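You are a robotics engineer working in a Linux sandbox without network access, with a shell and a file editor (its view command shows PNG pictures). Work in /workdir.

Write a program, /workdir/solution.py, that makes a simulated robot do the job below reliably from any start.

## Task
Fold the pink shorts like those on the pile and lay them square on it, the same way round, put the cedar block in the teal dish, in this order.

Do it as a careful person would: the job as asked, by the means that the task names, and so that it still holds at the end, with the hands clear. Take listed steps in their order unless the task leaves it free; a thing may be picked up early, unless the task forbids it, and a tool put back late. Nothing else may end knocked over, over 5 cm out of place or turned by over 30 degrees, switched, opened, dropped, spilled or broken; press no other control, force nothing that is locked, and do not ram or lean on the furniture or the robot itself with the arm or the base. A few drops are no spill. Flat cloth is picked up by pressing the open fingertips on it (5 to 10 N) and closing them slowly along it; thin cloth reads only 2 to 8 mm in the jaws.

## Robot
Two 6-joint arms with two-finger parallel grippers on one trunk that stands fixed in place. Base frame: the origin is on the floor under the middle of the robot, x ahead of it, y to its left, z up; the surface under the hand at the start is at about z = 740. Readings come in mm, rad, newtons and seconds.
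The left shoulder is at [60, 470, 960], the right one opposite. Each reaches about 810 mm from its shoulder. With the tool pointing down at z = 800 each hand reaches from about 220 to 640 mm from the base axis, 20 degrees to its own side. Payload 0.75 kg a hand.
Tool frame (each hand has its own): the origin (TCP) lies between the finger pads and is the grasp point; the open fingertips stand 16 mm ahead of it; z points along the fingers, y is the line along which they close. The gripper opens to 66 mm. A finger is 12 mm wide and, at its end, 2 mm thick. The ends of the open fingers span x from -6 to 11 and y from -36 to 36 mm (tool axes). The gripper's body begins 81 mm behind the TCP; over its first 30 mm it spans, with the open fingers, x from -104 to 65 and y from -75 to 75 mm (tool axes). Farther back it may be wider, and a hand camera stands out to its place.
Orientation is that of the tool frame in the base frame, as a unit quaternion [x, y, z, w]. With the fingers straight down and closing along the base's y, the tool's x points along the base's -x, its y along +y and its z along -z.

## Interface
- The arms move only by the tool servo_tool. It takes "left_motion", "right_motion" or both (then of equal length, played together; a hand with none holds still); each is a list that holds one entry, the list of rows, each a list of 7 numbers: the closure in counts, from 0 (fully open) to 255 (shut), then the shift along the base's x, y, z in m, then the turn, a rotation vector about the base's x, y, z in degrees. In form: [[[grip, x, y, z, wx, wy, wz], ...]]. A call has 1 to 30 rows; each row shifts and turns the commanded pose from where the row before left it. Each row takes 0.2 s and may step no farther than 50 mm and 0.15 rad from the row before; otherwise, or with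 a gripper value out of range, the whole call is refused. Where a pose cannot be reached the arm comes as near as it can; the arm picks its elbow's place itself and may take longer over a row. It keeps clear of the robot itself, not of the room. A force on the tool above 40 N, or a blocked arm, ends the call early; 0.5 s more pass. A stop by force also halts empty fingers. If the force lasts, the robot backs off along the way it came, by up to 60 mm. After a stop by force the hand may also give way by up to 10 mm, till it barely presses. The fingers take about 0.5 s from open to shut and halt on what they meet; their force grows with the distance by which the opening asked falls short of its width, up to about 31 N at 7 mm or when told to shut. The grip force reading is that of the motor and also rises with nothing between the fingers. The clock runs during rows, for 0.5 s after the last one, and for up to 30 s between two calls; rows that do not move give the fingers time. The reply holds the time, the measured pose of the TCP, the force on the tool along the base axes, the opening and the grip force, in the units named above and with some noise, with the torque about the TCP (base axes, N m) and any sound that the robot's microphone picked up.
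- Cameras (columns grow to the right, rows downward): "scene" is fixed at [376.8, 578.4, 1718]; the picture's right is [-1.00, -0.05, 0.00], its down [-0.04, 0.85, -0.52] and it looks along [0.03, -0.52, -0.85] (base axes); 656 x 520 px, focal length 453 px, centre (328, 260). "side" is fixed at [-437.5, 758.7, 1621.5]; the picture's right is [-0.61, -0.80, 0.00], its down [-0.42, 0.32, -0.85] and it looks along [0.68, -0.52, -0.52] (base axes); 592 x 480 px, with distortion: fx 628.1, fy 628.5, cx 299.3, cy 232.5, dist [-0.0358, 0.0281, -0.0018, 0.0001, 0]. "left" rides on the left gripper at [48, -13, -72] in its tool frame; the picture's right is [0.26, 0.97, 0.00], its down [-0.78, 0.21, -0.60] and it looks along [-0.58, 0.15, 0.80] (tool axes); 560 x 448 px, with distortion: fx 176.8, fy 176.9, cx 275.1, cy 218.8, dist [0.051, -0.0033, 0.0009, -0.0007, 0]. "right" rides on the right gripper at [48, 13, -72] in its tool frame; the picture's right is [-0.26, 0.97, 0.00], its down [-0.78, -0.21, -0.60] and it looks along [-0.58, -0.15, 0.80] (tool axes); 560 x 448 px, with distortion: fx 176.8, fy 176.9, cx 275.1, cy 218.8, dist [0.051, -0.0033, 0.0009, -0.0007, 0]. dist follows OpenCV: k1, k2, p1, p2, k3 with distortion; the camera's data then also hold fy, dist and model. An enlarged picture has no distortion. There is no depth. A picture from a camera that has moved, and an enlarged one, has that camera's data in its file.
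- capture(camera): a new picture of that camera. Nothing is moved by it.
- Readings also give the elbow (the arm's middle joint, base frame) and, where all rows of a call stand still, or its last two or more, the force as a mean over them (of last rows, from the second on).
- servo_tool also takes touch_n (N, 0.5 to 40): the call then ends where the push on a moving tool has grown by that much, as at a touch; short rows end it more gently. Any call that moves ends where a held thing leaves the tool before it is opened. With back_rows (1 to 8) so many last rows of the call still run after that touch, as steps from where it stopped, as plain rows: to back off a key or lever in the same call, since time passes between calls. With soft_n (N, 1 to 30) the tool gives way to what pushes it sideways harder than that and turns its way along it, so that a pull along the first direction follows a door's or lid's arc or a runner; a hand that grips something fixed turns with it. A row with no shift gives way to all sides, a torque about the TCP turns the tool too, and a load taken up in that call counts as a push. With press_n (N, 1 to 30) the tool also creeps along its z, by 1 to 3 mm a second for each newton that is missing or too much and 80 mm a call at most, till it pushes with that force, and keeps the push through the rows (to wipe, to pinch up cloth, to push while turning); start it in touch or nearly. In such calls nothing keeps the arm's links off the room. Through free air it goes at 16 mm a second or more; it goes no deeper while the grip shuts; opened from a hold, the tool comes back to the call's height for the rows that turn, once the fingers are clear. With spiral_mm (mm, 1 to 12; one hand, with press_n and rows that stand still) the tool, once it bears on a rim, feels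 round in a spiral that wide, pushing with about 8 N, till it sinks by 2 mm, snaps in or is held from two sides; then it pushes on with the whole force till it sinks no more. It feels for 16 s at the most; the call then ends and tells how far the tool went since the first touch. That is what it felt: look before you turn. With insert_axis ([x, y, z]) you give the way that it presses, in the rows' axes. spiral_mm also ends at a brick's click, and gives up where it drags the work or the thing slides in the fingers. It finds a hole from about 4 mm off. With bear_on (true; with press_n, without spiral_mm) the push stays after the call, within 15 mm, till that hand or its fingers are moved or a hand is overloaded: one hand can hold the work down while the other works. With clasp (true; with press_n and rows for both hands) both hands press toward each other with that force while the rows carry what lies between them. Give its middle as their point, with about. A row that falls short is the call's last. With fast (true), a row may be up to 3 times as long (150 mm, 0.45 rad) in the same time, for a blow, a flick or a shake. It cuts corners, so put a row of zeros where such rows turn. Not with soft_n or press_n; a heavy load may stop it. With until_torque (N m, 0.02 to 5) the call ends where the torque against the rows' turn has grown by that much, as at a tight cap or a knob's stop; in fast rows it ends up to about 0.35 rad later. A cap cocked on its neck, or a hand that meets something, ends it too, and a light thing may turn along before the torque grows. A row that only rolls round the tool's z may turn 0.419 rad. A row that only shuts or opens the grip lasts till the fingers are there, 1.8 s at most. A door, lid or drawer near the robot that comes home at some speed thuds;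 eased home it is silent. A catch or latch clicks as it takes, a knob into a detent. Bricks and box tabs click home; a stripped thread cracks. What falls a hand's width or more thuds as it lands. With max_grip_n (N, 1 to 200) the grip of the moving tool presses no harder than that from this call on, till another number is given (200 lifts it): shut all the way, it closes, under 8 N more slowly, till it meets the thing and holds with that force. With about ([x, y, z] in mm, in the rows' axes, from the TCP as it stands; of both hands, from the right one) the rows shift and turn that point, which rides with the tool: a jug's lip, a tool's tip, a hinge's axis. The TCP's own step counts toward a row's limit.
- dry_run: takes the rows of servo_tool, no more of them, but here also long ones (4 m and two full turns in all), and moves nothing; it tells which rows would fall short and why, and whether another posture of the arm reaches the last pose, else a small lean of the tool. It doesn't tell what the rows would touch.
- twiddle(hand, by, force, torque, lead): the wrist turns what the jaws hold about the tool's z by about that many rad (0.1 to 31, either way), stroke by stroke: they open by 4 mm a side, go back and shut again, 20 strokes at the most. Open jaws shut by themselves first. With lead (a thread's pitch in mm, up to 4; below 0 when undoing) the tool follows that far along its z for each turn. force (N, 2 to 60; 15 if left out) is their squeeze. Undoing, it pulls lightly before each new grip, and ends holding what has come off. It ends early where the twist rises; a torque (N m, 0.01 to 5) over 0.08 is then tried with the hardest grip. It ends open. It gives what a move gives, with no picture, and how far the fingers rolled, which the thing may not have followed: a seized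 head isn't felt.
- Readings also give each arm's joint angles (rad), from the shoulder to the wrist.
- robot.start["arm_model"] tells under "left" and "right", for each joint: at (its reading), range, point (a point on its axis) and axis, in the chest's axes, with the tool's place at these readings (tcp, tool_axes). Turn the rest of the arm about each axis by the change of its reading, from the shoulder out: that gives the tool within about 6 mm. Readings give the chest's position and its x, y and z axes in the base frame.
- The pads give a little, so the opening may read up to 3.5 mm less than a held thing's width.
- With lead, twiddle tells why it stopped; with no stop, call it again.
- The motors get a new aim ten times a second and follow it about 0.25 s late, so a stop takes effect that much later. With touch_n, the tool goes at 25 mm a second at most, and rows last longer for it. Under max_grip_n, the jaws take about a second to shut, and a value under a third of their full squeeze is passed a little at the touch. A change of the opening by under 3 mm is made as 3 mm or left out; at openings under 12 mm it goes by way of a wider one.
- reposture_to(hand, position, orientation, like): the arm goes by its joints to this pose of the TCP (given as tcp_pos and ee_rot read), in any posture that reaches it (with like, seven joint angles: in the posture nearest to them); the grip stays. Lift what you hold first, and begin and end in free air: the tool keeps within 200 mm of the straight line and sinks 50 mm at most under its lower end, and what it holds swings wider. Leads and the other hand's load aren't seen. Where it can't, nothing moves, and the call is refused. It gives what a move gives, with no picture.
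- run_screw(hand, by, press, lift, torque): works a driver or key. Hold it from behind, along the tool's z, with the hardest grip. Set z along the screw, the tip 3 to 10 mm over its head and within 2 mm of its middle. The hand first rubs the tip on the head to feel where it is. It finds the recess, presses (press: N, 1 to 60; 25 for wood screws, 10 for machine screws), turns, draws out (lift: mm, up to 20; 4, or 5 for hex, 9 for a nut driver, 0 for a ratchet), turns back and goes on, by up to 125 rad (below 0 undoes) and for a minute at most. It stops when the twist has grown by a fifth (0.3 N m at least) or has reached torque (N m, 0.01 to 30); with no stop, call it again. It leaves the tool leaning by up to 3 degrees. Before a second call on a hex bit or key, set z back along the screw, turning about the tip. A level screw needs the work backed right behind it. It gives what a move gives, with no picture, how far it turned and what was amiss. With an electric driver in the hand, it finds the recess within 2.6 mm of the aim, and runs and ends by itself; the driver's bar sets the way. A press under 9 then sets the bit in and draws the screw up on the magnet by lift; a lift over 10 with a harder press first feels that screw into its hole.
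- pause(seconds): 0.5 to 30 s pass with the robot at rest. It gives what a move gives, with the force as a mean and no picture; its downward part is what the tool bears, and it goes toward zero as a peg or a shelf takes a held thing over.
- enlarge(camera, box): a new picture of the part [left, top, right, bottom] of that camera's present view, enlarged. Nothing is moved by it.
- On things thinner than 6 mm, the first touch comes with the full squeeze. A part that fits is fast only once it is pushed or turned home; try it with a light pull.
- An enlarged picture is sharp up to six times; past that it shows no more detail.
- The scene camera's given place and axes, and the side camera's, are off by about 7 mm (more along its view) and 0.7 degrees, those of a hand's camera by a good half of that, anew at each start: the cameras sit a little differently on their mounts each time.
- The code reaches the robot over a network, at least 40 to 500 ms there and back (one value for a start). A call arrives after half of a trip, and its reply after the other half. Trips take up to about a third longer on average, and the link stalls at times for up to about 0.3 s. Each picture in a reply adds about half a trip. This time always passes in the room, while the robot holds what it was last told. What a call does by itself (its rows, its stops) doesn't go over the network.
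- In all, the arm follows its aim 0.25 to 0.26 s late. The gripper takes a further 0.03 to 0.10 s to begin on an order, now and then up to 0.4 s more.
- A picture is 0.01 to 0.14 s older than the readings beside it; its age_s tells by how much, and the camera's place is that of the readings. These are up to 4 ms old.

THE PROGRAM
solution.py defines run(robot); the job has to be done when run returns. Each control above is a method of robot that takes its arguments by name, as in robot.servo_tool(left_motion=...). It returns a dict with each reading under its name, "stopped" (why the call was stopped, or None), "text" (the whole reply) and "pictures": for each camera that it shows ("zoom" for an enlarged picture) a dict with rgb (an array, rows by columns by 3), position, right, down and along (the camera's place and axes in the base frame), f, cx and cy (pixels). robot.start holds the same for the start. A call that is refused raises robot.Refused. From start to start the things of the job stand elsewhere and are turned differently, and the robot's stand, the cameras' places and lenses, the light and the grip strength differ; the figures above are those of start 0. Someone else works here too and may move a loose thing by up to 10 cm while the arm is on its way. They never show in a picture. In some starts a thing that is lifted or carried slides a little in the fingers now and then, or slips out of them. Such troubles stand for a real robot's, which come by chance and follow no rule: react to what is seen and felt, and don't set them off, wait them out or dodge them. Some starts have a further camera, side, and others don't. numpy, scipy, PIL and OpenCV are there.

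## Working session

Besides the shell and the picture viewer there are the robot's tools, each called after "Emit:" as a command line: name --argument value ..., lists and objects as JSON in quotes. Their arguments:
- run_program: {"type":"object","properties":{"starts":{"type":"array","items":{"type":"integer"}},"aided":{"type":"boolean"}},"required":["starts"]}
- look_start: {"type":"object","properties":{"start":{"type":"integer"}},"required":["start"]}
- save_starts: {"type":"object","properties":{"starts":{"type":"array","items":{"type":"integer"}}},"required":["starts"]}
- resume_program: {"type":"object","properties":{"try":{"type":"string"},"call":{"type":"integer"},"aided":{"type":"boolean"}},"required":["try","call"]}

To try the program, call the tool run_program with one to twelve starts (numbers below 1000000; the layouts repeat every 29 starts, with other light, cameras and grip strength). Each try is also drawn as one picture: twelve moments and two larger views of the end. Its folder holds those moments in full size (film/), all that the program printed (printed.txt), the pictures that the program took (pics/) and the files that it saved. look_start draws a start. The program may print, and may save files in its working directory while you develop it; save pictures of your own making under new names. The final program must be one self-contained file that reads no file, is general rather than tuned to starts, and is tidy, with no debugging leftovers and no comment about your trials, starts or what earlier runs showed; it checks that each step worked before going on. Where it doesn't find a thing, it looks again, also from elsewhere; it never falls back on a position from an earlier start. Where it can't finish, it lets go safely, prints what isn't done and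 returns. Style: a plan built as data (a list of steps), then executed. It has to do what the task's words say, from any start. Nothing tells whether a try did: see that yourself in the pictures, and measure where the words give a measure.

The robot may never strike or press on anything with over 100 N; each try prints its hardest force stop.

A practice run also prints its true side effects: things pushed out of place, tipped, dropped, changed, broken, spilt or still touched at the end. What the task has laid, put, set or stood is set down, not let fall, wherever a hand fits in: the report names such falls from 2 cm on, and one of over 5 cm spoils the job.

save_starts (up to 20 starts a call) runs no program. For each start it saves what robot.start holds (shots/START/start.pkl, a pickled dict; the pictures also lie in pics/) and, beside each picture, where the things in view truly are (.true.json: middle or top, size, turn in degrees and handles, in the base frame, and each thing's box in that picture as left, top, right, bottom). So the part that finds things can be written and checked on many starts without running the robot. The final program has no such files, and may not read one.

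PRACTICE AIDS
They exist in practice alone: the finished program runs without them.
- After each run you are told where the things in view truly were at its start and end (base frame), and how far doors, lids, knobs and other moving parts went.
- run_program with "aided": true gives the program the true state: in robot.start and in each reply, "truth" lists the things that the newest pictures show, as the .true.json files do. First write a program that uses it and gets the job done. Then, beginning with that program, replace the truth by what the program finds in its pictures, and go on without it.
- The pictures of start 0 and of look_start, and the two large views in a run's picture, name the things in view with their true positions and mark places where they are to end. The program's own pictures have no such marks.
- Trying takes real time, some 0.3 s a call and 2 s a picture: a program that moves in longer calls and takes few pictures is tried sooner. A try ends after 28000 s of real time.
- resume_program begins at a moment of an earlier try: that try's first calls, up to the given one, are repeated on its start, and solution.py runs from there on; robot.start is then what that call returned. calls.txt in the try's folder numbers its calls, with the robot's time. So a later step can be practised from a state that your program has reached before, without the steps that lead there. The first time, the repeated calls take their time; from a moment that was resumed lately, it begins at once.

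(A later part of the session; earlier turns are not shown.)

View /workdir/dev/m0.png

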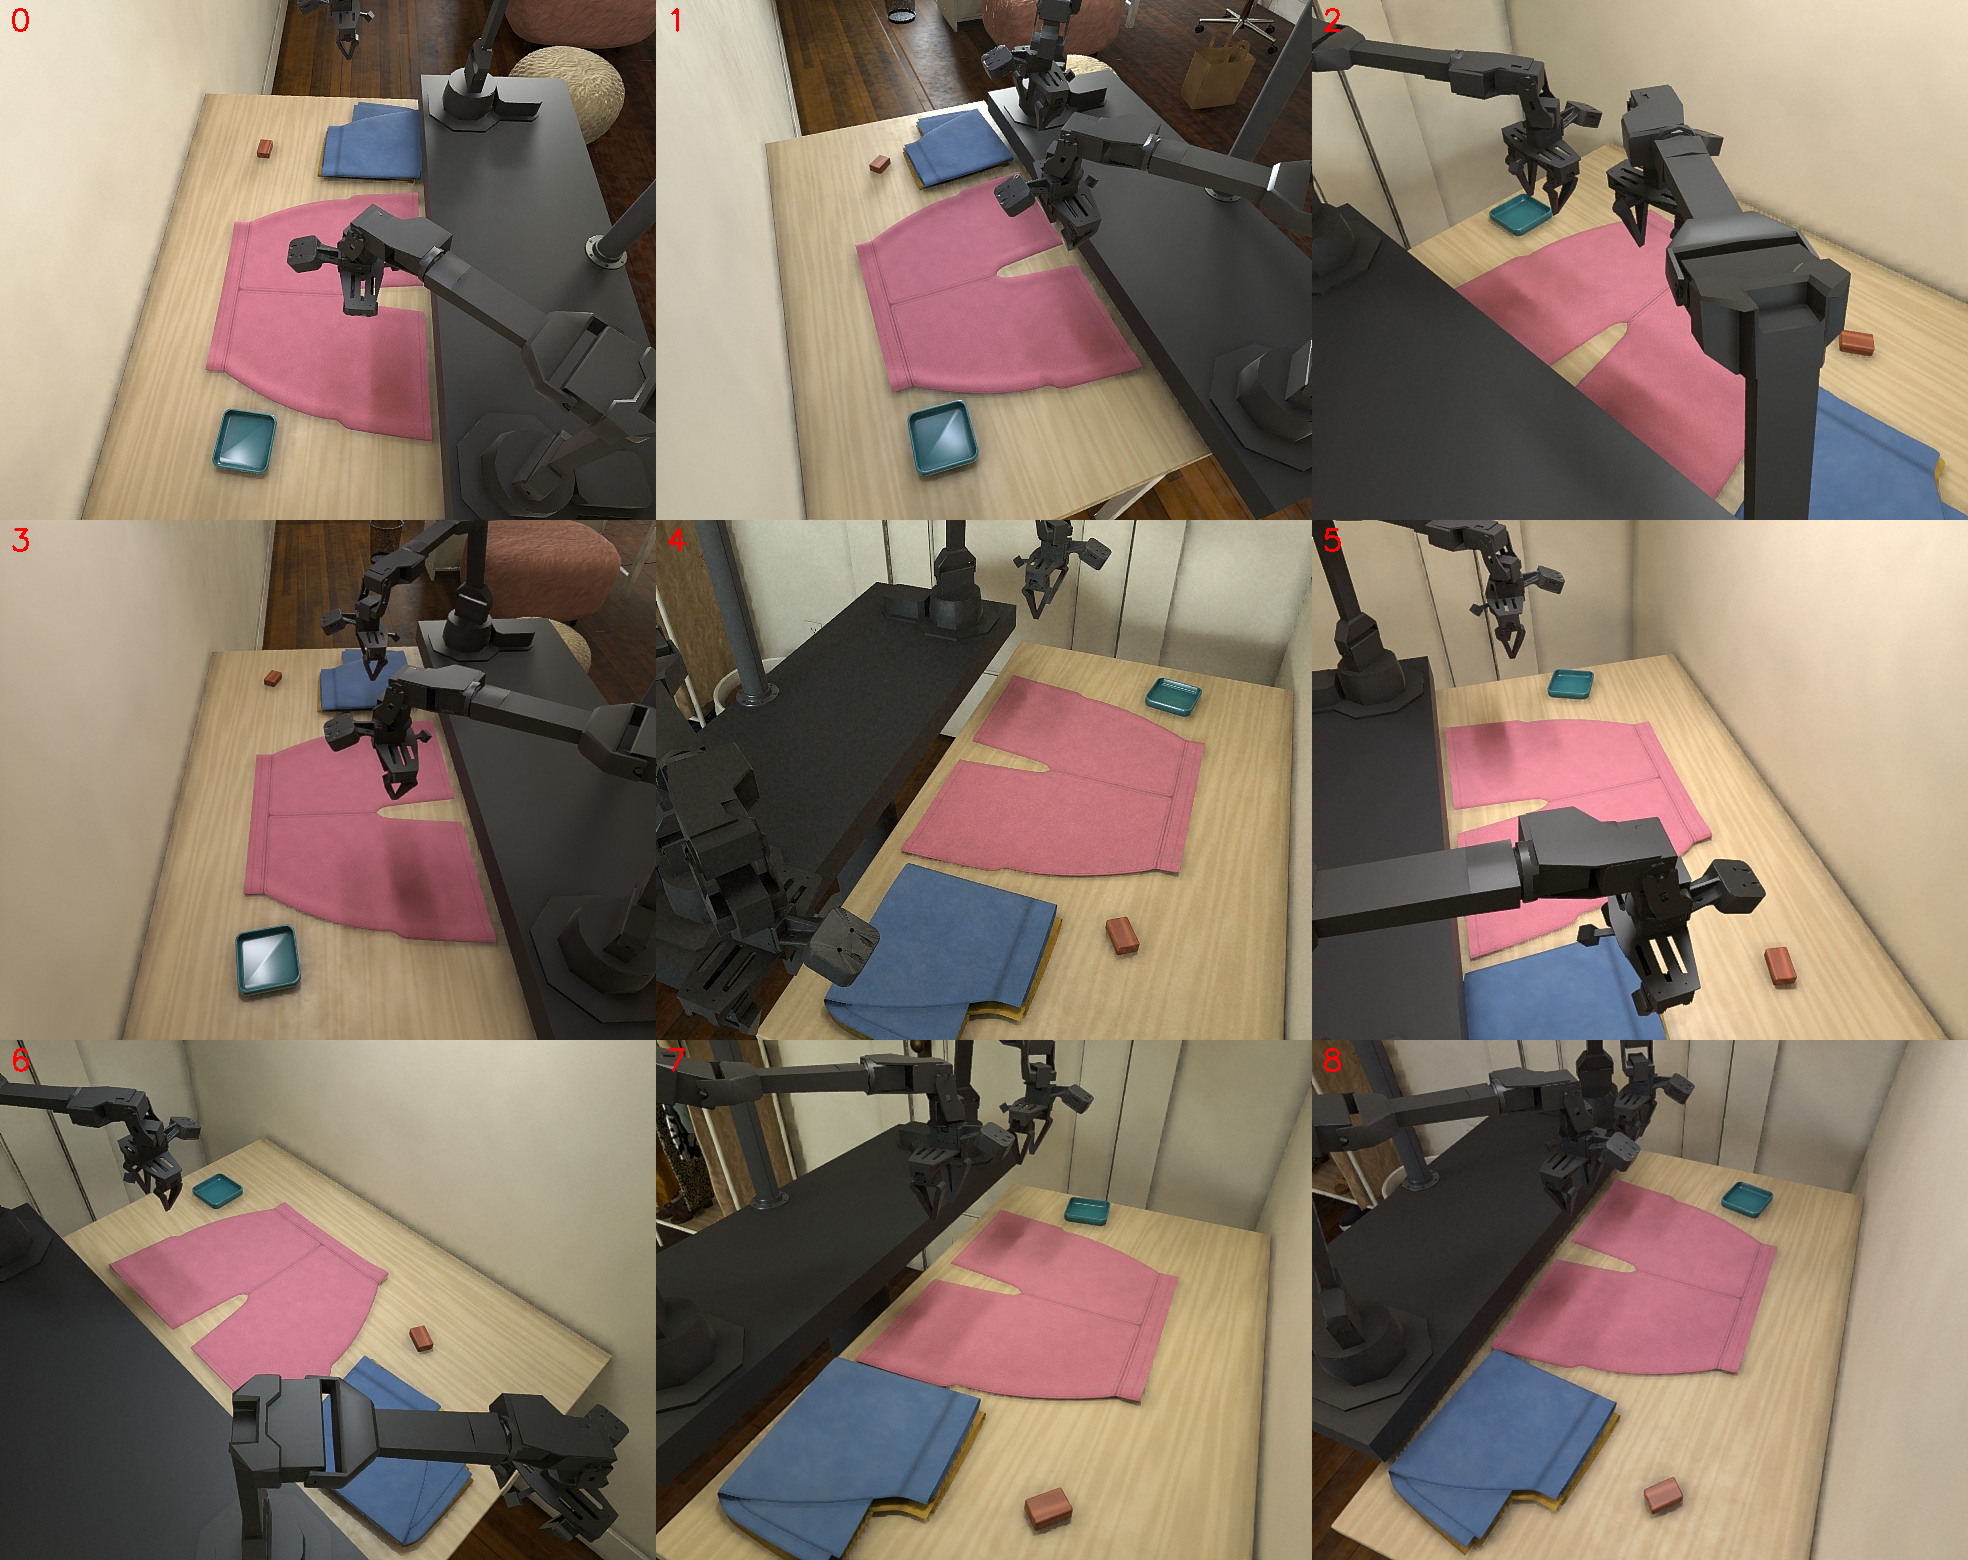

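View /workdir/dev/m1.png

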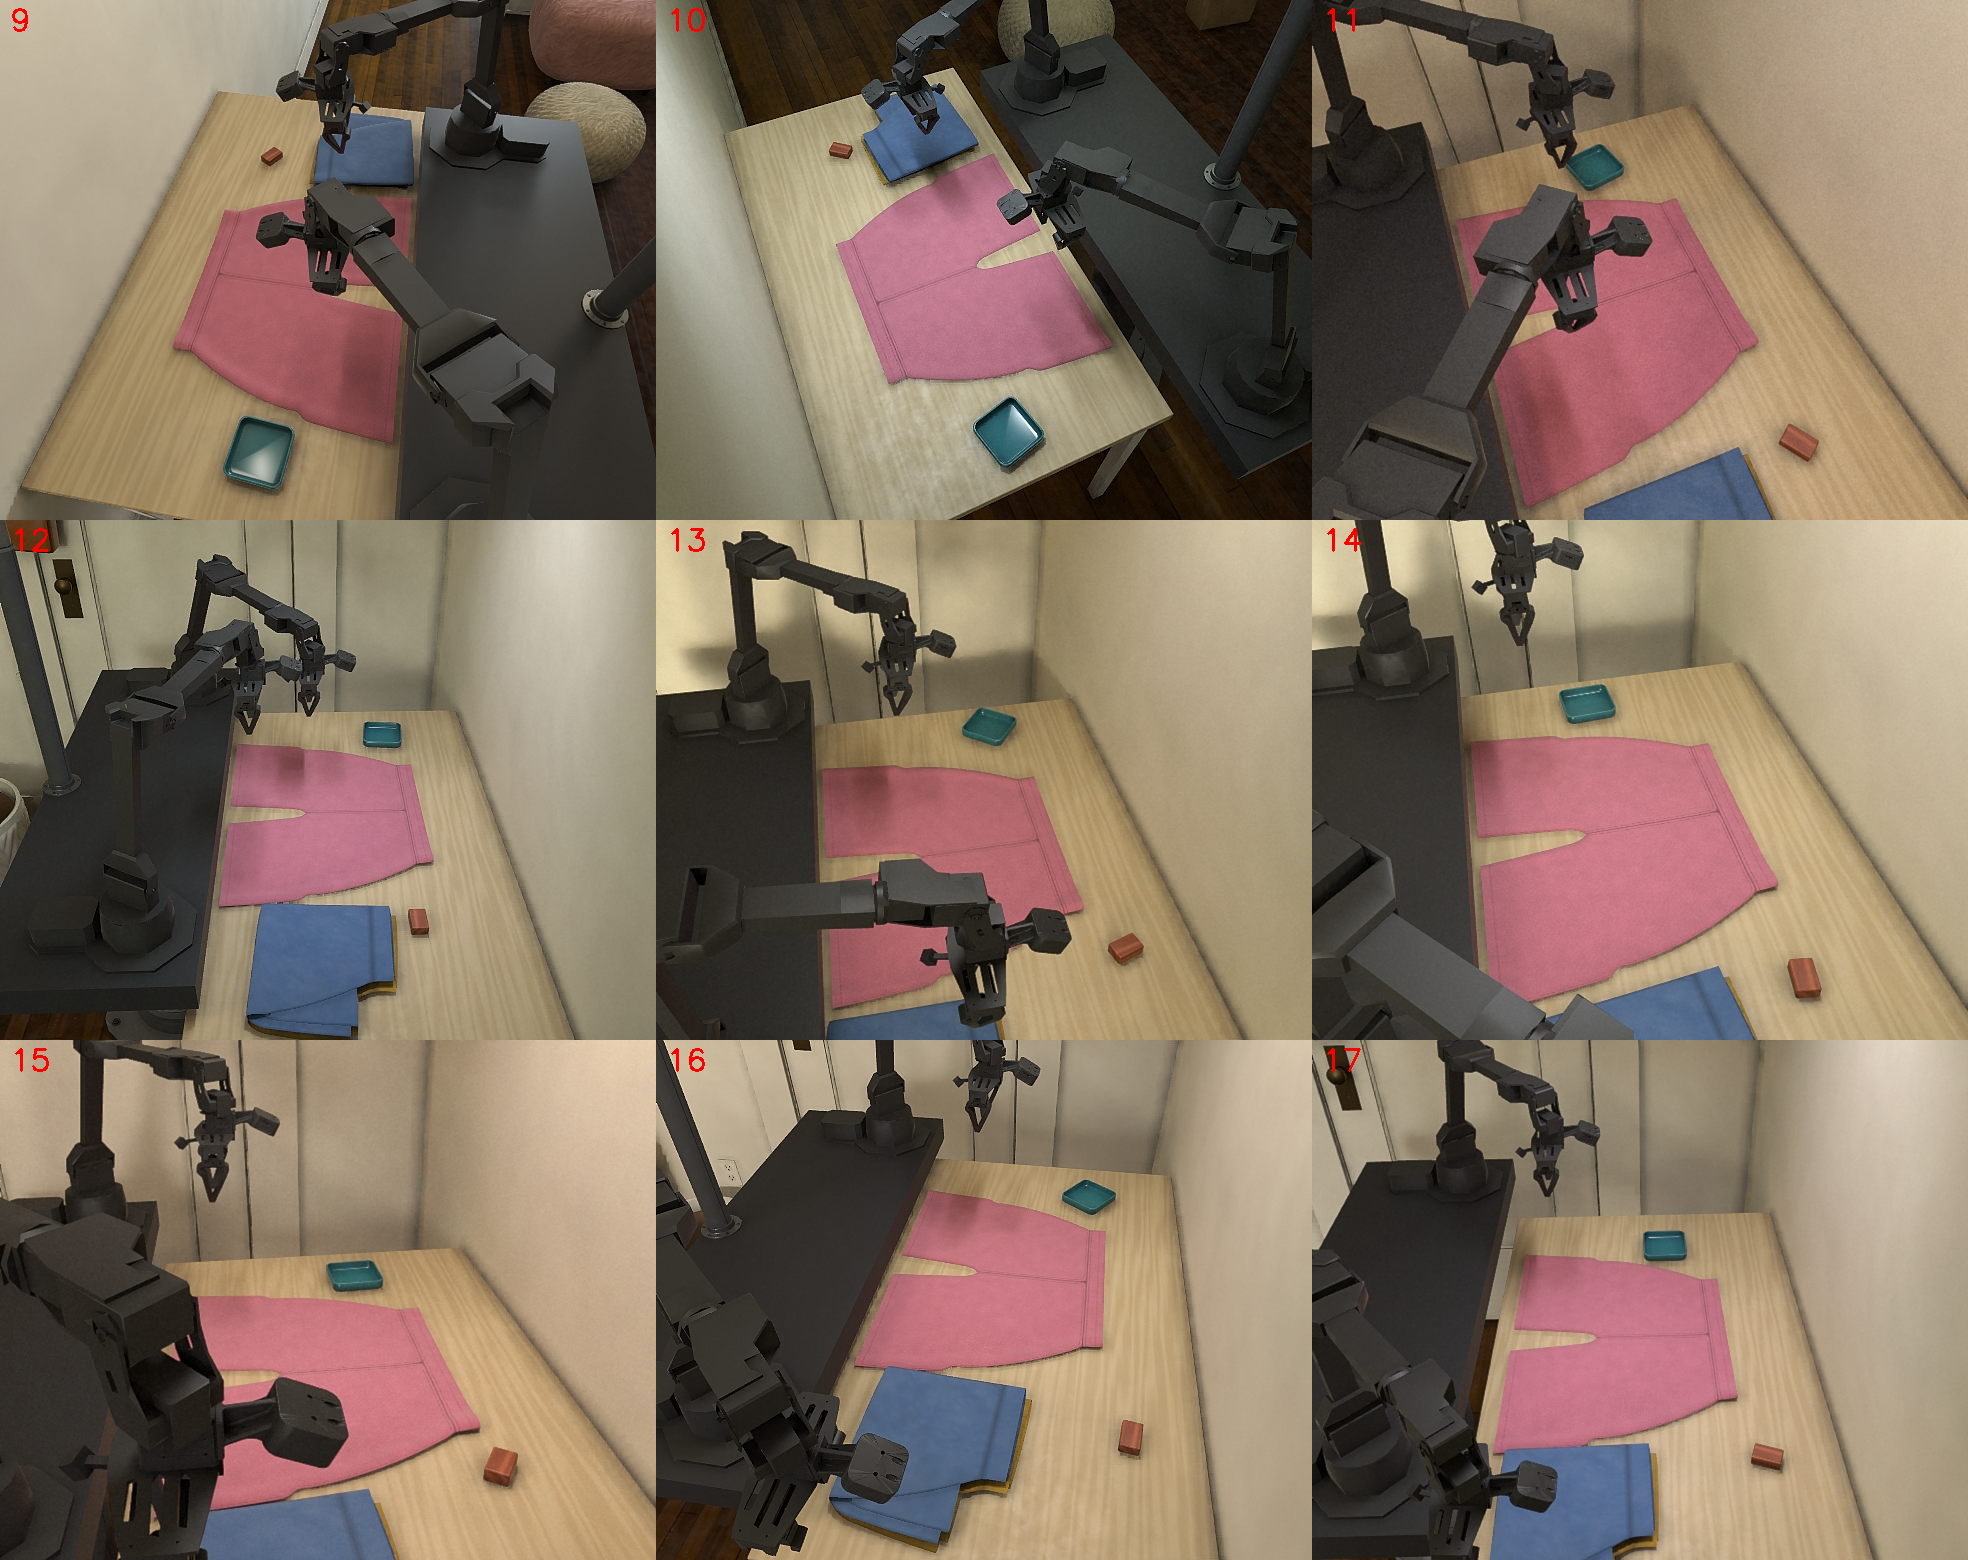

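```bash
cd /workdir; cat > solution.py <<'E'
import numpy as np, time, os, sys
from scipy.spatial.transform import Rotation as Rot

def show(tag, r, h='right'):
    print(tag, 't', r['t'], 'stop', r['stopped'], r[h+'_tcp_pos'], r[h+'_ee_rot'], 'F', r[h+'_contact_force'], 'w', r[h+'_grip_width'], r[h+'_grasp_force'], 'wall', round(time.time()-T0,1), list(r.get('pictures',{})))

def run(robot):
    global T0
    T0=time.time()
    print(os.getcwd(), sys.argv, os.listdir('.'))
    s=robot.start
    print(s.get('truth'))
    r=robot.enlarge(camera='scene', box=[800-656,330,420,520]); print(r['text'])
    r=robot.enlarge(camera='scene', box=[50,300,340,520])
    def go(h, p, grip=0, n=None, **kw):
        nonlocal r
        d=(np.array(p)-np.array(r[h+'_tcp_pos']))
        n=n or max(1,int(np.ceil(np.linalg.norm(d)/35)))
        rows=[[grip,*(d/n/1000),0,0,0]]*n
        r=robot.servo_tool(**{h+'_motion':[rows]}, **kw)
        show('go %s'%p, r, h)
    r=s
    go('right',[350,-150,850]); print(r['text'])
    go('right',[350,-150,800])
    r=robot.servo_tool(right_motion=[[[0,0,0,0,0,0,0]]*3]); show('still',r)
    r=robot.servo_tool(right_motion=[[[0,0,0,-0.005,0,0,0]]*14],touch_n=5); show('touch',r); print(r['text'])
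    r=robot.servo_tool(right_motion=[[[0,0,0,0,0,0,0]]*4+[[g,0,0,0,0,0,0] for g in np.linspace(20,255,12)]+[[255,0,0,0,0,0,0]]*2],press_n=7); show('pinch',r); print(r['text'])
    robot.capture(camera='right'); robot.capture(camera='scene')
    for k in range(3):
        r=robot.servo_tool(right_motion=[[[255,0,0,0.02,0,0,0]]*4]); show('lift',r)
        c=robot.capture(camera='scene'); print(c.get('truth'))
    robot.capture(camera='right'); robot.capture(camera='side')
    print(time.time()-T0)
E
```

```text
(no output)
```

Emit:
run_program --starts '[7]' --aided true

```text
start 7: the program ran to its end; ended at 19 s after 17 calls; force stops 0; side effects: fs shorts is still touched; picture: runs/003_start7/film.png
truly, at the start (base frame, mm): pink shorts middle [476.0, 40.0, 743.0], its own corners (two of the hem, then the upper outer ends) [[238.0, -277.0, 746.0], [238.0, 357.0, 746.0], [718.0, 239.0, 746.0], [717.0, -155.0, 750.0]], the middle of its top edge [718.0, 40.0, 743.0], 100% lying open; cedar block middle [646.0, -395.0, 751.0], turned -134.0 degrees; teal dish top [451.0, 439.0, 744.0], turned -82.0 degrees; teal dish middle [451.0, 439.0, 751.0], turned -82.0 degrees; folded blue shorts middle [367.0, -443.0, 764.0], turned -84.0 degrees; folded yellow shorts middle [373.0, -448.0, 748.0], turned -87.0 degrees
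truly, at the end (base frame, mm): pink shorts middle [425.0, -28.0, 800.0], its own corners (two of the hem, then the upper outer ends) [[283.0, -209.0, 861.0], [213.0, 278.0, 744.0], [663.0, 119.0, 745.0], [565.0, -262.0, 750.0]], the middle of its top edge [629.0, -77.0, 743.0], 71% lying open; cedar block middle [646.0, -395.0, 751.0], turned -134.0 degrees; teal dish top [451.0, 439.0, 744.0], turned -82.0 degrees; folded blue shorts middle [367.0, -443.0, 764.0], turned -84.0 degrees; teal dish middle [451.0, 439.0, 751.0], turned -82.0 degrees; folded yellow shorts middle [373.0, -448.0, 748.0], turned -87.0 degrees
.0, 16.0], 'yaw': -87.0, 'tilt': 0, 'foot_top_z': [740.0, 756.0]}, {'name': 'teal dish', 'centre': [451.0, 439.0, 751.0], 'size': [110.0, 110.0, 22.0], 'yaw': -82.0, 'tilt': 0, 'foot_top_z': [740.0, 762.0]}]
lift t 16.7 stop None [351.5, -150.6, 907.3] [-0.002, 1.0, -0.008, -0.005] F [1.2, 2.0, -8.3] w 7.7 19.6 wall 79.3 []
[{'name': 'pink shorts', 'centre': [448.0, 1.0, 771.0], 'corners': [[236.0, 329.0, 745.0], [259.0, -192.0, 846.0], [649.0, -220.0, 749.0], [686.0, 173.0, 745.0]], 'top_z': 905.0, 'own_corners': [[283.0, -210.0, 780.0], [236.0, 329.0, 745.0], [686.0, 173.0, 745.0], [649.0, -220.0, 749.0]], 'lies_open': 0.79, 'neck': [670.0, -25.0, 742.0]}, {'name': 'cedar block', 'centre': [646.0, -395.0, 751.0], 'size': [55.0, 36.0, 22.0], 'yaw': -134.0, 'tilt': 0, 'foot_top_z': [740.0, 762.0]}, {'name': 'teal dish', 'top': [451.0, 439.0, 744.0], 'size': [96.0, 96.0], 'yaw': -82.0}, {'name': 'folded blue shorts', 'centre': [367.0, -443.0, 764.0], 'size': [317.0, 278.0, 16.0], 'yaw': -84.0, 'tilt': 0, 'foot_top_z': [756.0, 772.0]}, {'name': 'folded yellow shorts', 'centre': [373.0, -448.0, 748.0], 'size': [317.0, 278.0, 16.0], 'yaw': -87.0, 'tilt':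 0, 'foot_top_z': [740.0, 756.0]}, {'name': 'teal dish', 'centre': [451.0, 439.0, 751.0], 'size': [110.0, 110.0, 22.0], 'yaw': -82.0, 'tilt': 0, 'foot_top_z': [740.0, 762.0]}]
lift t 18.5 stop None [353.6, -148.9, 985.7] [-0.002, 1.0, -0.009, -0.006] F [0.2, 1.9, -7.7] w 7.7 18.5 wall 90.0 []
[{'name': 'pink shorts', 'centre': [425.0, -28.0, 799.0], 'corners': [[213.0, 278.0, 745.0], [266.0, -196.0, 902.0], [565.0, -262.0, 750.0], [663.0, 120.0, 745.0]], 'top_z': 983.0, 'own_corners': [[275.0, -202.0, 860.0], [213.0, 278.0, 745.0], [663.0, 120.0, 745.0], [565.0, -262.0, 750.0]], 'lies_open': 0.71, 'neck': [629.0, -77.0, 743.0]}, {'name': 'cedar block', 'centre': [646.0, -395.0, 751.0], 'size': [55.0, 36.0, 22.0], 'yaw': -134.0, 'tilt': 0, 'foot_top_z': [740.0, 762.0]}, {'name': 'teal dish', 'top': [451.0, 439.0, 744.0], 'size': [96.0, 96.0], 'yaw': -82.0}, {'name': 'folded blue shorts', 'centre': [367.0, -443.0, 764.0], 'size': [317.0, 278.0, 16.0], 'yaw': -84.0, 'tilt': 0, 'foot_top_z': [756.0, 772.0]}, {'name': 'teal dish', 'centre': [451.0, 439.0, 751.0], 'size': [110.0, 110.0, 22.0], 'yaw': -82.0, 'tilt': 0, 'foot_top_z': [740.0, 762.0]}, {'name': 'folded yellow shorts', 'centre': [373.0, -448.0, 748.0], 'size': [317.0, 278.0, 16.0], 'yaw': -87.0, 'tilt': 0, 'foot_top_z': [740.0, 756.0]}]
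96.23698592185974
```

```bash
cd /workdir; ls -R runs | head -60; cut -c1-400 runs/003_start7/printed.txt; cat runs/003_start7/calls.txt | cut -c1-200
```

```text
runs:
003_start7

runs/003_start7:
calls.txt
film
film.png
pics
printed.txt
solution.py

runs/003_start7/film:
00_0s.png
01_7s.png
02_7s.png
03_13s.png
04_13s.png
05_13s.png
06_15s.png
07_15s.png
08_17s.png
09_19s.png
10_19s.png
11_19s.png

runs/003_start7/pics:
000_left.json
000_left.png
000_right.json
000_right.png
000_scene.json
000_scene.png
000_side.json
000_side.png
001_zoom.json
001_zoom.png
002_zoom.json
002_zoom.png
010_right.json
010_right.png
011_scene.json
011_scene.png
013_scene.json
013_scene.png
015_scene.json
015_scene.png
017_scene.json
017_scene.png
018_right.json
018_right.png
019_side.json
019_side.png
[{'name': 'pink shorts', 'centre': [476.0, 40.0, 743.0], 'corners': [[718.0, 239.0, 746.0], [238.0, 357.0, 746.0], [238.0, -277.0, 746.0], [717.0, -155.0, 750.0]], 'top_z': 757.0, 'own_corners': [[238.0, -277.0, 746.0], [238.0, 357.0, 746.0], [718.0, 239.0, 746.0], [717.0, -155.0, 750.0]], 'lies_open': 1.0, 'neck': [718.0, 40.0, 743.0]}, {'name': 'cedar block', 'centre': [646.0, -395.0, 751.0], 's
2.38 times; it has an f, cx and cy of its own
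go [350, -150, 850] t 2.2 stop None [348.9, -149.0, 857.4] [-0.001, 1.0, -0.002, -0.002] F [0.7, 1.9, 4.2] w 65.9 0.1 wall 3.9 []
t: 2.2
left_tcp_pos: [377.8, 177.1, 991.4]
left_ee_rot: [0.002, 1.0, 0.005, -0.006]
left_contact_force: [-4.6, 3.3, -2.9]
left_torque: [-0.19, -0.1, 0.02]
left_grip_width: 65.9
left_grasp_force: 0.0
left_joint angles: [0.745, 0.274, 0.0, 1.435, 0.0, 1.449, 0.74]
left_elbow: [161.8, 375.8, 1232.9]
right_tcp_pos: [348.9, -149.0, 857.4]
right_ee_rot: [-0.001, 1.0, -0.002, -0.002]
right_contact_force: [0.7, 1.9, 4.2]
right_torque: [-0.1, 0.14, -0.04]
right_grip_width: 65.9
right_grasp_force: 0.1
right_joint angles: [0.838, 0.414, 0.0, 1.695, 0.0, 1.038, 0.836]
right_elbow: [177.0, -340.0, 1211.1]
right joints allow a turn about the tool's z of: [2.094, -3.84]
chest position: [0.0, -0.2, 960.0]
chest axes: [[1.0, 0.0, 0.0], [0.0, 1.0, 0.0], [0.0, 0.0, 1.0]]
go [350, -150, 800] t 3.3 stop None [348.8, -152.4, 800.1] [-0.001, 1.0, -0.002, -0.002] F [1.9, 2.3, 4.1] w 65.9 0.0 wall 5.2 []
still t 4.6 stop None [348.5, -152.6, 799.6] [-0.001, 1.0, -0.002, -0.001] F [1.1, 1.3, 3.6] w 65.9 0.1 wall 6.5 []
touch t 7.5 stop stopped in row 10 (right hand): the force on the tool changed by as much as was asked; the commanded pose now lies on the row's line, as far along as the tool got [349.9, -151.2, 758.7] [-0.002, 1.0, -0.001, -0.001] F [2.9, 3.9, 1.2] w 65.9 0.0 wall 13.8 []
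t: 7.5
left_tcp_pos: [377.9, 177.1, 991.5]
left_ee_rot: [0.002, 1.0, 0.005, -0.006]
left_contact_force: [1.6, -1.8, 0.8]
left_torque: [0.04, 0.11, 0.01]
left_grip_width: 65.9
left_grasp_force: 0.0
left_joint angles: [0.745, 0.274, 0.0, 1.435, 0.0, 1.449, 0.74]
left_elbow: [161.8, 375.8, 1232.9]
right_tcp_pos: [349.9, -151.2, 758.7]
right_ee_rot: [-0.002, 1.0, -0.001, -0.001]
right_contact_force: [2.9, 3.9, 1.2]
right_torque: [-0.01, -0.16, 0.02]
right_grip_width: 65.9
right_grasp_force: 0.0
right_joint angles: [0.833, 0.609, 0.0, 1.752, 0.0, 0.784, 0.829]
right_elbow: [207.8, -307.2, 1172.1]
right joints allow a turn about the tool's z of: [2.094, -3.84]
chest position: [-0.1, -0.2, 960.0]
chest axes: [[1.0, 0.0, 0.0001], [0.0, 1.0, 0.0], [-0.0001, 0.0, 1.0]]
stopped in row 10 (right hand): the force on the tool changed by as much as was asked; the commanded pose now lies on the row's line, as far along as the tool got
pinch t 12.9 stop stopped in row 14 (right hand): the held thing left the tool; the commanded pose is now the measured one [351.7, -150.0, 758.8] [-0.001, 1.0, 0.001, 0.003] F [-0.7, -1.3, 2.6] w 10.1 4.2 wall 52.7 []
t: 12.9
left_tcp_pos: [378.0, 176.9, 991.8]
left_ee_rot: [0.002, 1.0, 0.005, -0.006]
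left_contact_force: [-4.0, 3.1, -1.8]
left_mean force: [-3.36, 3.08, -1.9]
left_torque: [-0.19, -0.08, 0.0]
left_grip_width: 65.9
left_grasp_force: 0.0
left_joint angles: [0.745, 0.274, 0.0, 1.433, 0.0, 1.45, 0.74]
left_elbow: [161.8, 375.8, 1232.9]
right_tcp_pos: [351.7, -150.0, 758.8]
right_ee_rot: [-0.001, 1.0, 0.001, 0.003]
right_contact_force: [-0.7, -1.3, 2.6]
right_mean force: [-2.66, -2.65, 9.91]
right_torque: [-0.06, -0.04, 0.05]
right_grip_width: 10.1
right_grasp_force: 4.2
right_joint angles: [0.833, 0.611, 0.0, 1.751, -0.002, 0.777, 0.831]
right_elbow: [208.9, -307.0, 1172.2]
right joints allow a turn about the tool's z of: [2.094, -3.84]
chest position: [-0.1, -0.2, 960.0]
chest axes: [[1.0, 0.0, 0.0001], [0.0, 1.0, 0.0], [-0.0001, 0.0, 1.0]]
stopped in row 14 (right hand): the held thing left the tool; the commanded pose is now the measured one
lift t 15.0 stop None [348.8, -153.4, 829.1] [-0.002, 1.0, -0.006, -0.004] F [0.7, 0.6, -8.1] w 7.7 19.2 wall 69.6 []
[{'name': 'pink shorts', 'centre': [462.0, 21.0, 752.0], 'corners': [[243.0, 345.0, 745.0], [230.0, -188.0, 742.0], [695.0, -181.0, 749.0], [697.0, 213.0, 745.0]], 'top_z': 827.0, 'own_corners': [[230.0, -188.0, 742.0], [243.0, 345.0, 745.0], [697.0, 213.0, 745.0], [695.0, -181.0, 749.0]], 'lies_open': 0.89, 'neck': [698.0, 14.0, 742.0]}, {'name': 'cedar block', 'centre': [646.0, -395.0, 751.0], '
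lift t 16.7 stop None [351.5, -150.6, 907.3] [-0.002, 1.0, -0.008, -0.005] F [1.2, 2.0, -8.3] w 7.7 19.6 wall 79.3 []
[{'name': 'pink shorts', 'centre': [448.0, 1.0, 771.0], 'corners': [[236.0, 329.0, 745.0], [259.0, -192.0, 846.0], [649.0, -220.0, 749.0], [686.0, 173.0, 745.0]], 'top_z': 905.0, 'own_corners': [[283.0, -210.0, 780.0], [236.0, 329.0, 745.0], [686.0, 173.0, 745.0], [649.0, -220.0, 749.0]], 'lies_open': 0.79, 'neck': [670.0, -25.0, 742.0]}, {'name': 'cedar block', 'centre': [646.0, -395.0, 751.0], '
lift t 18.5 stop None [353.6, -148.9, 985.7] [-0.002, 1.0, -0.009, -0.006] F [0.2, 1.9, -7.7] w 7.7 18.5 wall 90.0 []
[{'name': 'pink shorts', 'centre': [425.0, -28.0, 799.0], 'corners': [[213.0, 278.0, 745.0], [266.0, -196.0, 902.0], [565.0, -262.0, 750.0], [663.0, 120.0, 745.0]], 'top_z': 983.0, 'own_corners': [[275.0, -202.0, 860.0], [213.0, 278.0, 745.0], [663.0, 120.0, 745.0], [565.0, -262.0, 750.0]], 'lies_open': 0.71, 'neck': [629.0, -77.0, 743.0]}, {'name': 'cedar block', 'centre': [646.0, -395.0, 751.0],
96.23698592185974
1 0.2 s enlarge
2 0.4 s enlarge
3 2.2 s servo_tool
4 3.3 s servo_tool
5 4.6 s servo_tool
6 7.5 s servo_tool
7 12.9 s servo_tool
8 13.1 s capture
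9 13.3 s capture
10 15.0 s servo_tool
11 15.1 s capture
12 16.7 s servo_tool
13 16.9 s capture
14 18.5 s servo_tool
15 18.7 s capture
16 18.9 s capture
17 19.2 s capture
```

View /workdir/runs/003_start7/film.png

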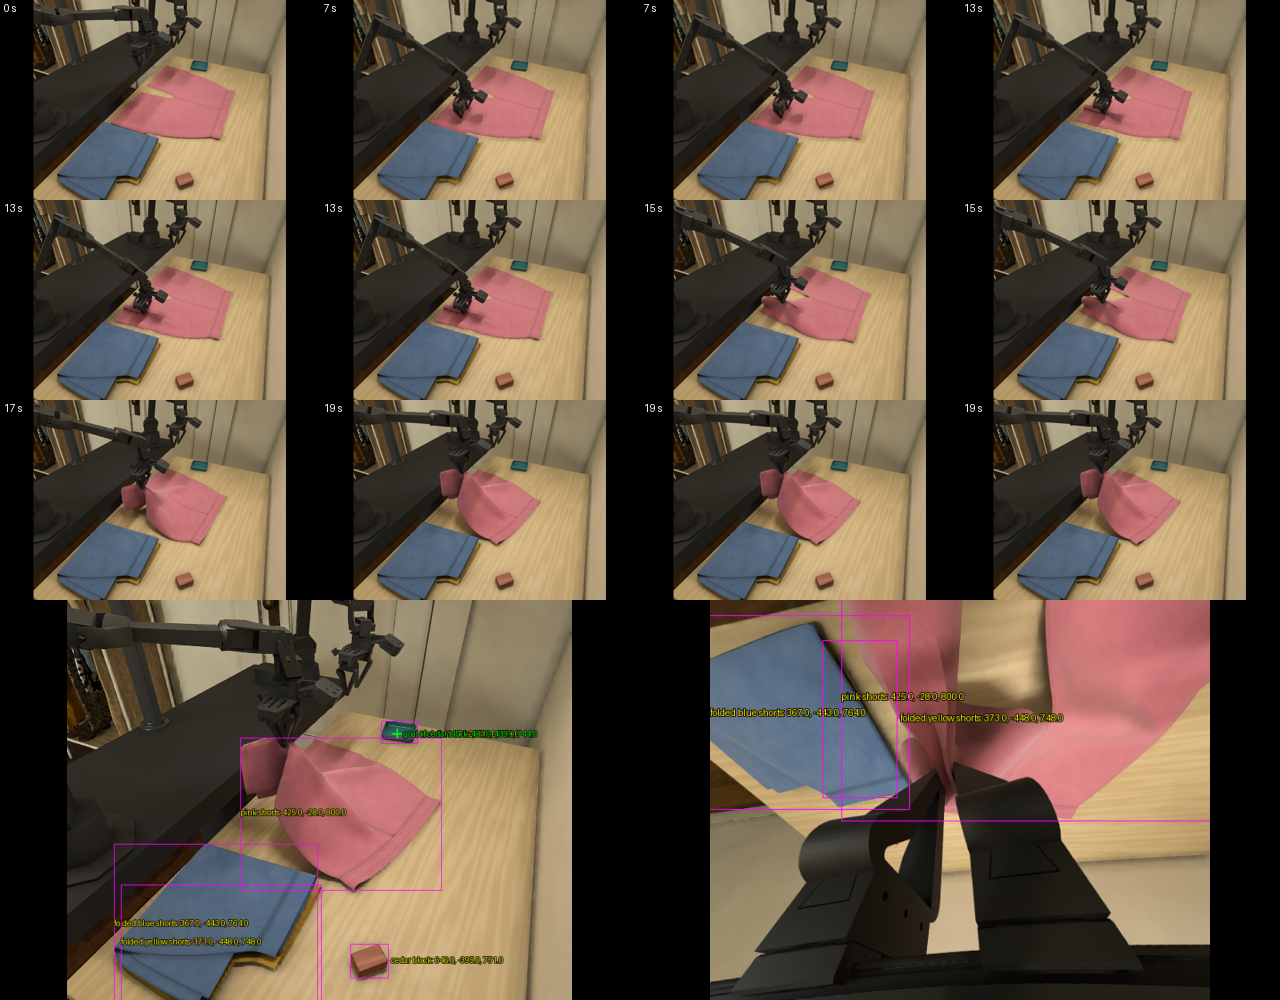

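```bash
cd /workdir/runs/003_start7/pics; python3 -c "
import cv2,numpy as np
ims=[cv2.imread(f) for f in ['002_zoom.png','011_scene.png','013_scene.png','015_scene.png','010_right.png','019_side.png']]
print([i.shape for i in ims])
ims=[cv2.resize(i,(656,520)) for i in ims]
cv2.imwrite('/workdir/dev/v.png',np.vstack([np.hstack(ims[:3]),np.hstack(ims[3:])]))"; cat 002_zoom.json
```

```text
[(520, 656, 3), (520, 656, 3), (520, 656, 3), (520, 656, 3), (448, 560, 3), (480, 592, 3)]
{"position": [729.8, -753.9, 1381.4], "right": [0.8998, 0.4362, 0.0], "down": [0.2687, -0.5543, -0.7878], "along": [-0.3436, 0.7089, -0.616], "f": 1125.3, "cx": 628.9, "cy": -68.1, "age_s": 0.102}
```

View /workdir/dev/v.png

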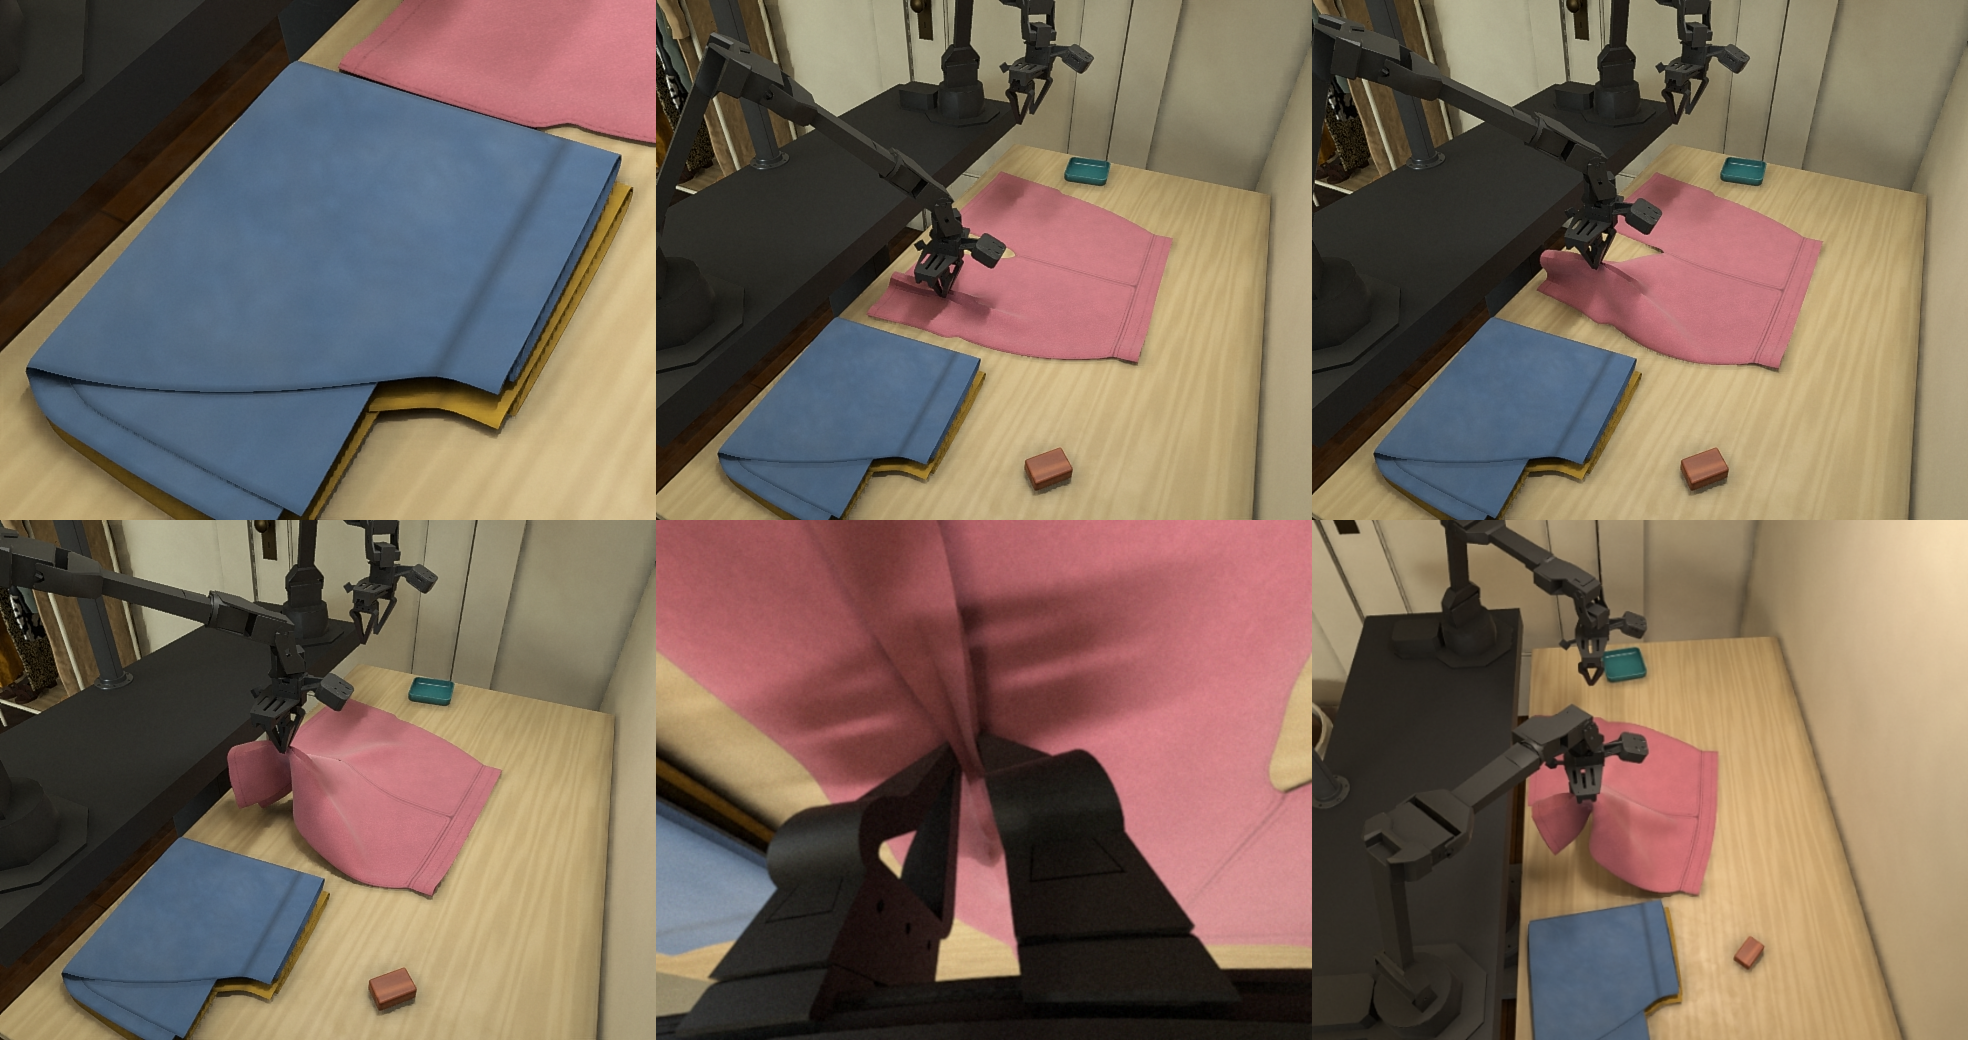

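```bash
cd /workdir; which gcc g++ cc clang tcc rustc go; python3 -m pip list 2>/dev/null; cat > dev/geo.py <<'E'
import numpy as np, cv2, pickle, json, glob
def project(cam, P):
    P=np.asarray(P,float); d=P-np.asarray(cam['position'])
    x=d@np.asarray(cam['right']); y=d@np.asarray(cam['down']); z=d@np.asarray(cam['along'])
    z=np.where(z<1,np.nan,z)
    x=x/z; y=y/z
    if 'dist' in cam:
        k1,k2,p1,p2,k3=cam['dist']; r2=x*x+y*y
        r2=np.where(r2>5,np.nan,r2)
        g=1+k1*r2+k2*r2**2+k3*r2**3
        x,y=x*g+2*p1*x*y+p2*(r2+2*x*x), y*g+p1*(r2+2*y*y)+2*p2*x*y
    return np.stack([cam['f']*x+cam['cx'], cam.get('fy',cam['f'])*y+cam['cy']],-1)
def top(cam, z=742, x=(100,900), y=(-800,600), s=1.5):
    xs=np.arange(x[1],x[0],-s); ys=np.arange(y[1],y[0],-s)
    X,Y=np.meshgrid(xs,ys,indexing='ij')
    uv=np.nan_to_num(project(cam,np.stack([X,Y,np.full_like(X,z)],-1)),nan=-10).astype(np.float32)
    return cv2.remap(cam['rgb'],uv[...,0],uv[...,1],cv2.INTER_LINEAR)
def grid(im,x=(100,900), y=(-800,600), s=1.5, step=100):
    im=im.copy()
    for X in range(int(np.ceil(x[0]/step))*step,x[1],step):
        r=int((x[1]-X)/s); im[r]=im[r]*0.6+100; cv2.putText(im,str(X),(0,r),0,0.4,(255,255,0),1)
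    for Y in range(int(np.ceil(y[0]/step))*step+step,y[1],step):
        c=int((y[1]-Y)/s); im[:,c]=im[:,c]*0.6+100; cv2.putText(im,str(Y),(c,12),0,0.4,(255,255,0),1)
    return im
def load(path):
    c=json.load(open(path[:-4]+'.json')); c['rgb']=cv2.imread(path)[...,::-1].copy(); return c
def truth(i):
    th={}
    for f in glob.glob(f'/workdir/shots/{i}/pics/*.true.json'):
        for t in json.load(open(f))['things']: th.setdefault(t['name'],{}).update(t)
    return th
def start(i): return pickle.load(open(f'/workdir/shots/{i}/start.pkl','rb'))
E
cd dev; python3 -c "
from geo import *
a=grid(top(start(7)['pictures']['scene'],s=1),s=1); b=grid(top(start(4)['pictures']['scene'],s=1,z=770),s=1)
cv2.imwrite('v.png',np.vstack([a,b])[...,::-1])"
```

```text
which: no gcc in (/usr/local/sbin:/usr/local/bin:/usr/sbin:/usr/bin:/sbin:/bin)
which: no g++ in (/usr/local/sbin:/usr/local/bin:/usr/sbin:/usr/bin:/sbin:/bin)
which: no cc in (/usr/local/sbin:/usr/local/bin:/usr/sbin:/usr/bin:/sbin:/bin)
which: no clang in (/usr/local/sbin:/usr/local/bin:/usr/sbin:/usr/bin:/sbin:/bin)
which: no tcc in (/usr/local/sbin:/usr/local/bin:/usr/sbin:/usr/bin:/sbin:/bin)
which: no rustc in (/usr/local/sbin:/usr/local/bin:/usr/sbin:/usr/bin:/sbin:/bin)
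which: no go in (/usr/local/sbin:/usr/local/bin:/usr/sbin:/usr/bin:/sbin:/bin)
Traceback (most recent call last):
  File "<string>", line 3, in <module>
    a=grid(top(start(7)['pictures']['scene'],s=1),s=1); b=grid(top(start(4)['pictures']['scene'],s=1,z=770),s=1)
  File "/workdir/dev/geo.py", line 21, in grid
    r=int((x[1]-X)/s); im[r]=im[r]*0.6+100; cv2.putText(im,str(X),(0,r),0,0.4,(255,255,0),1)
                             ~~^^^
IndexError: index 800 is out of bounds for axis 0 with size 800
```

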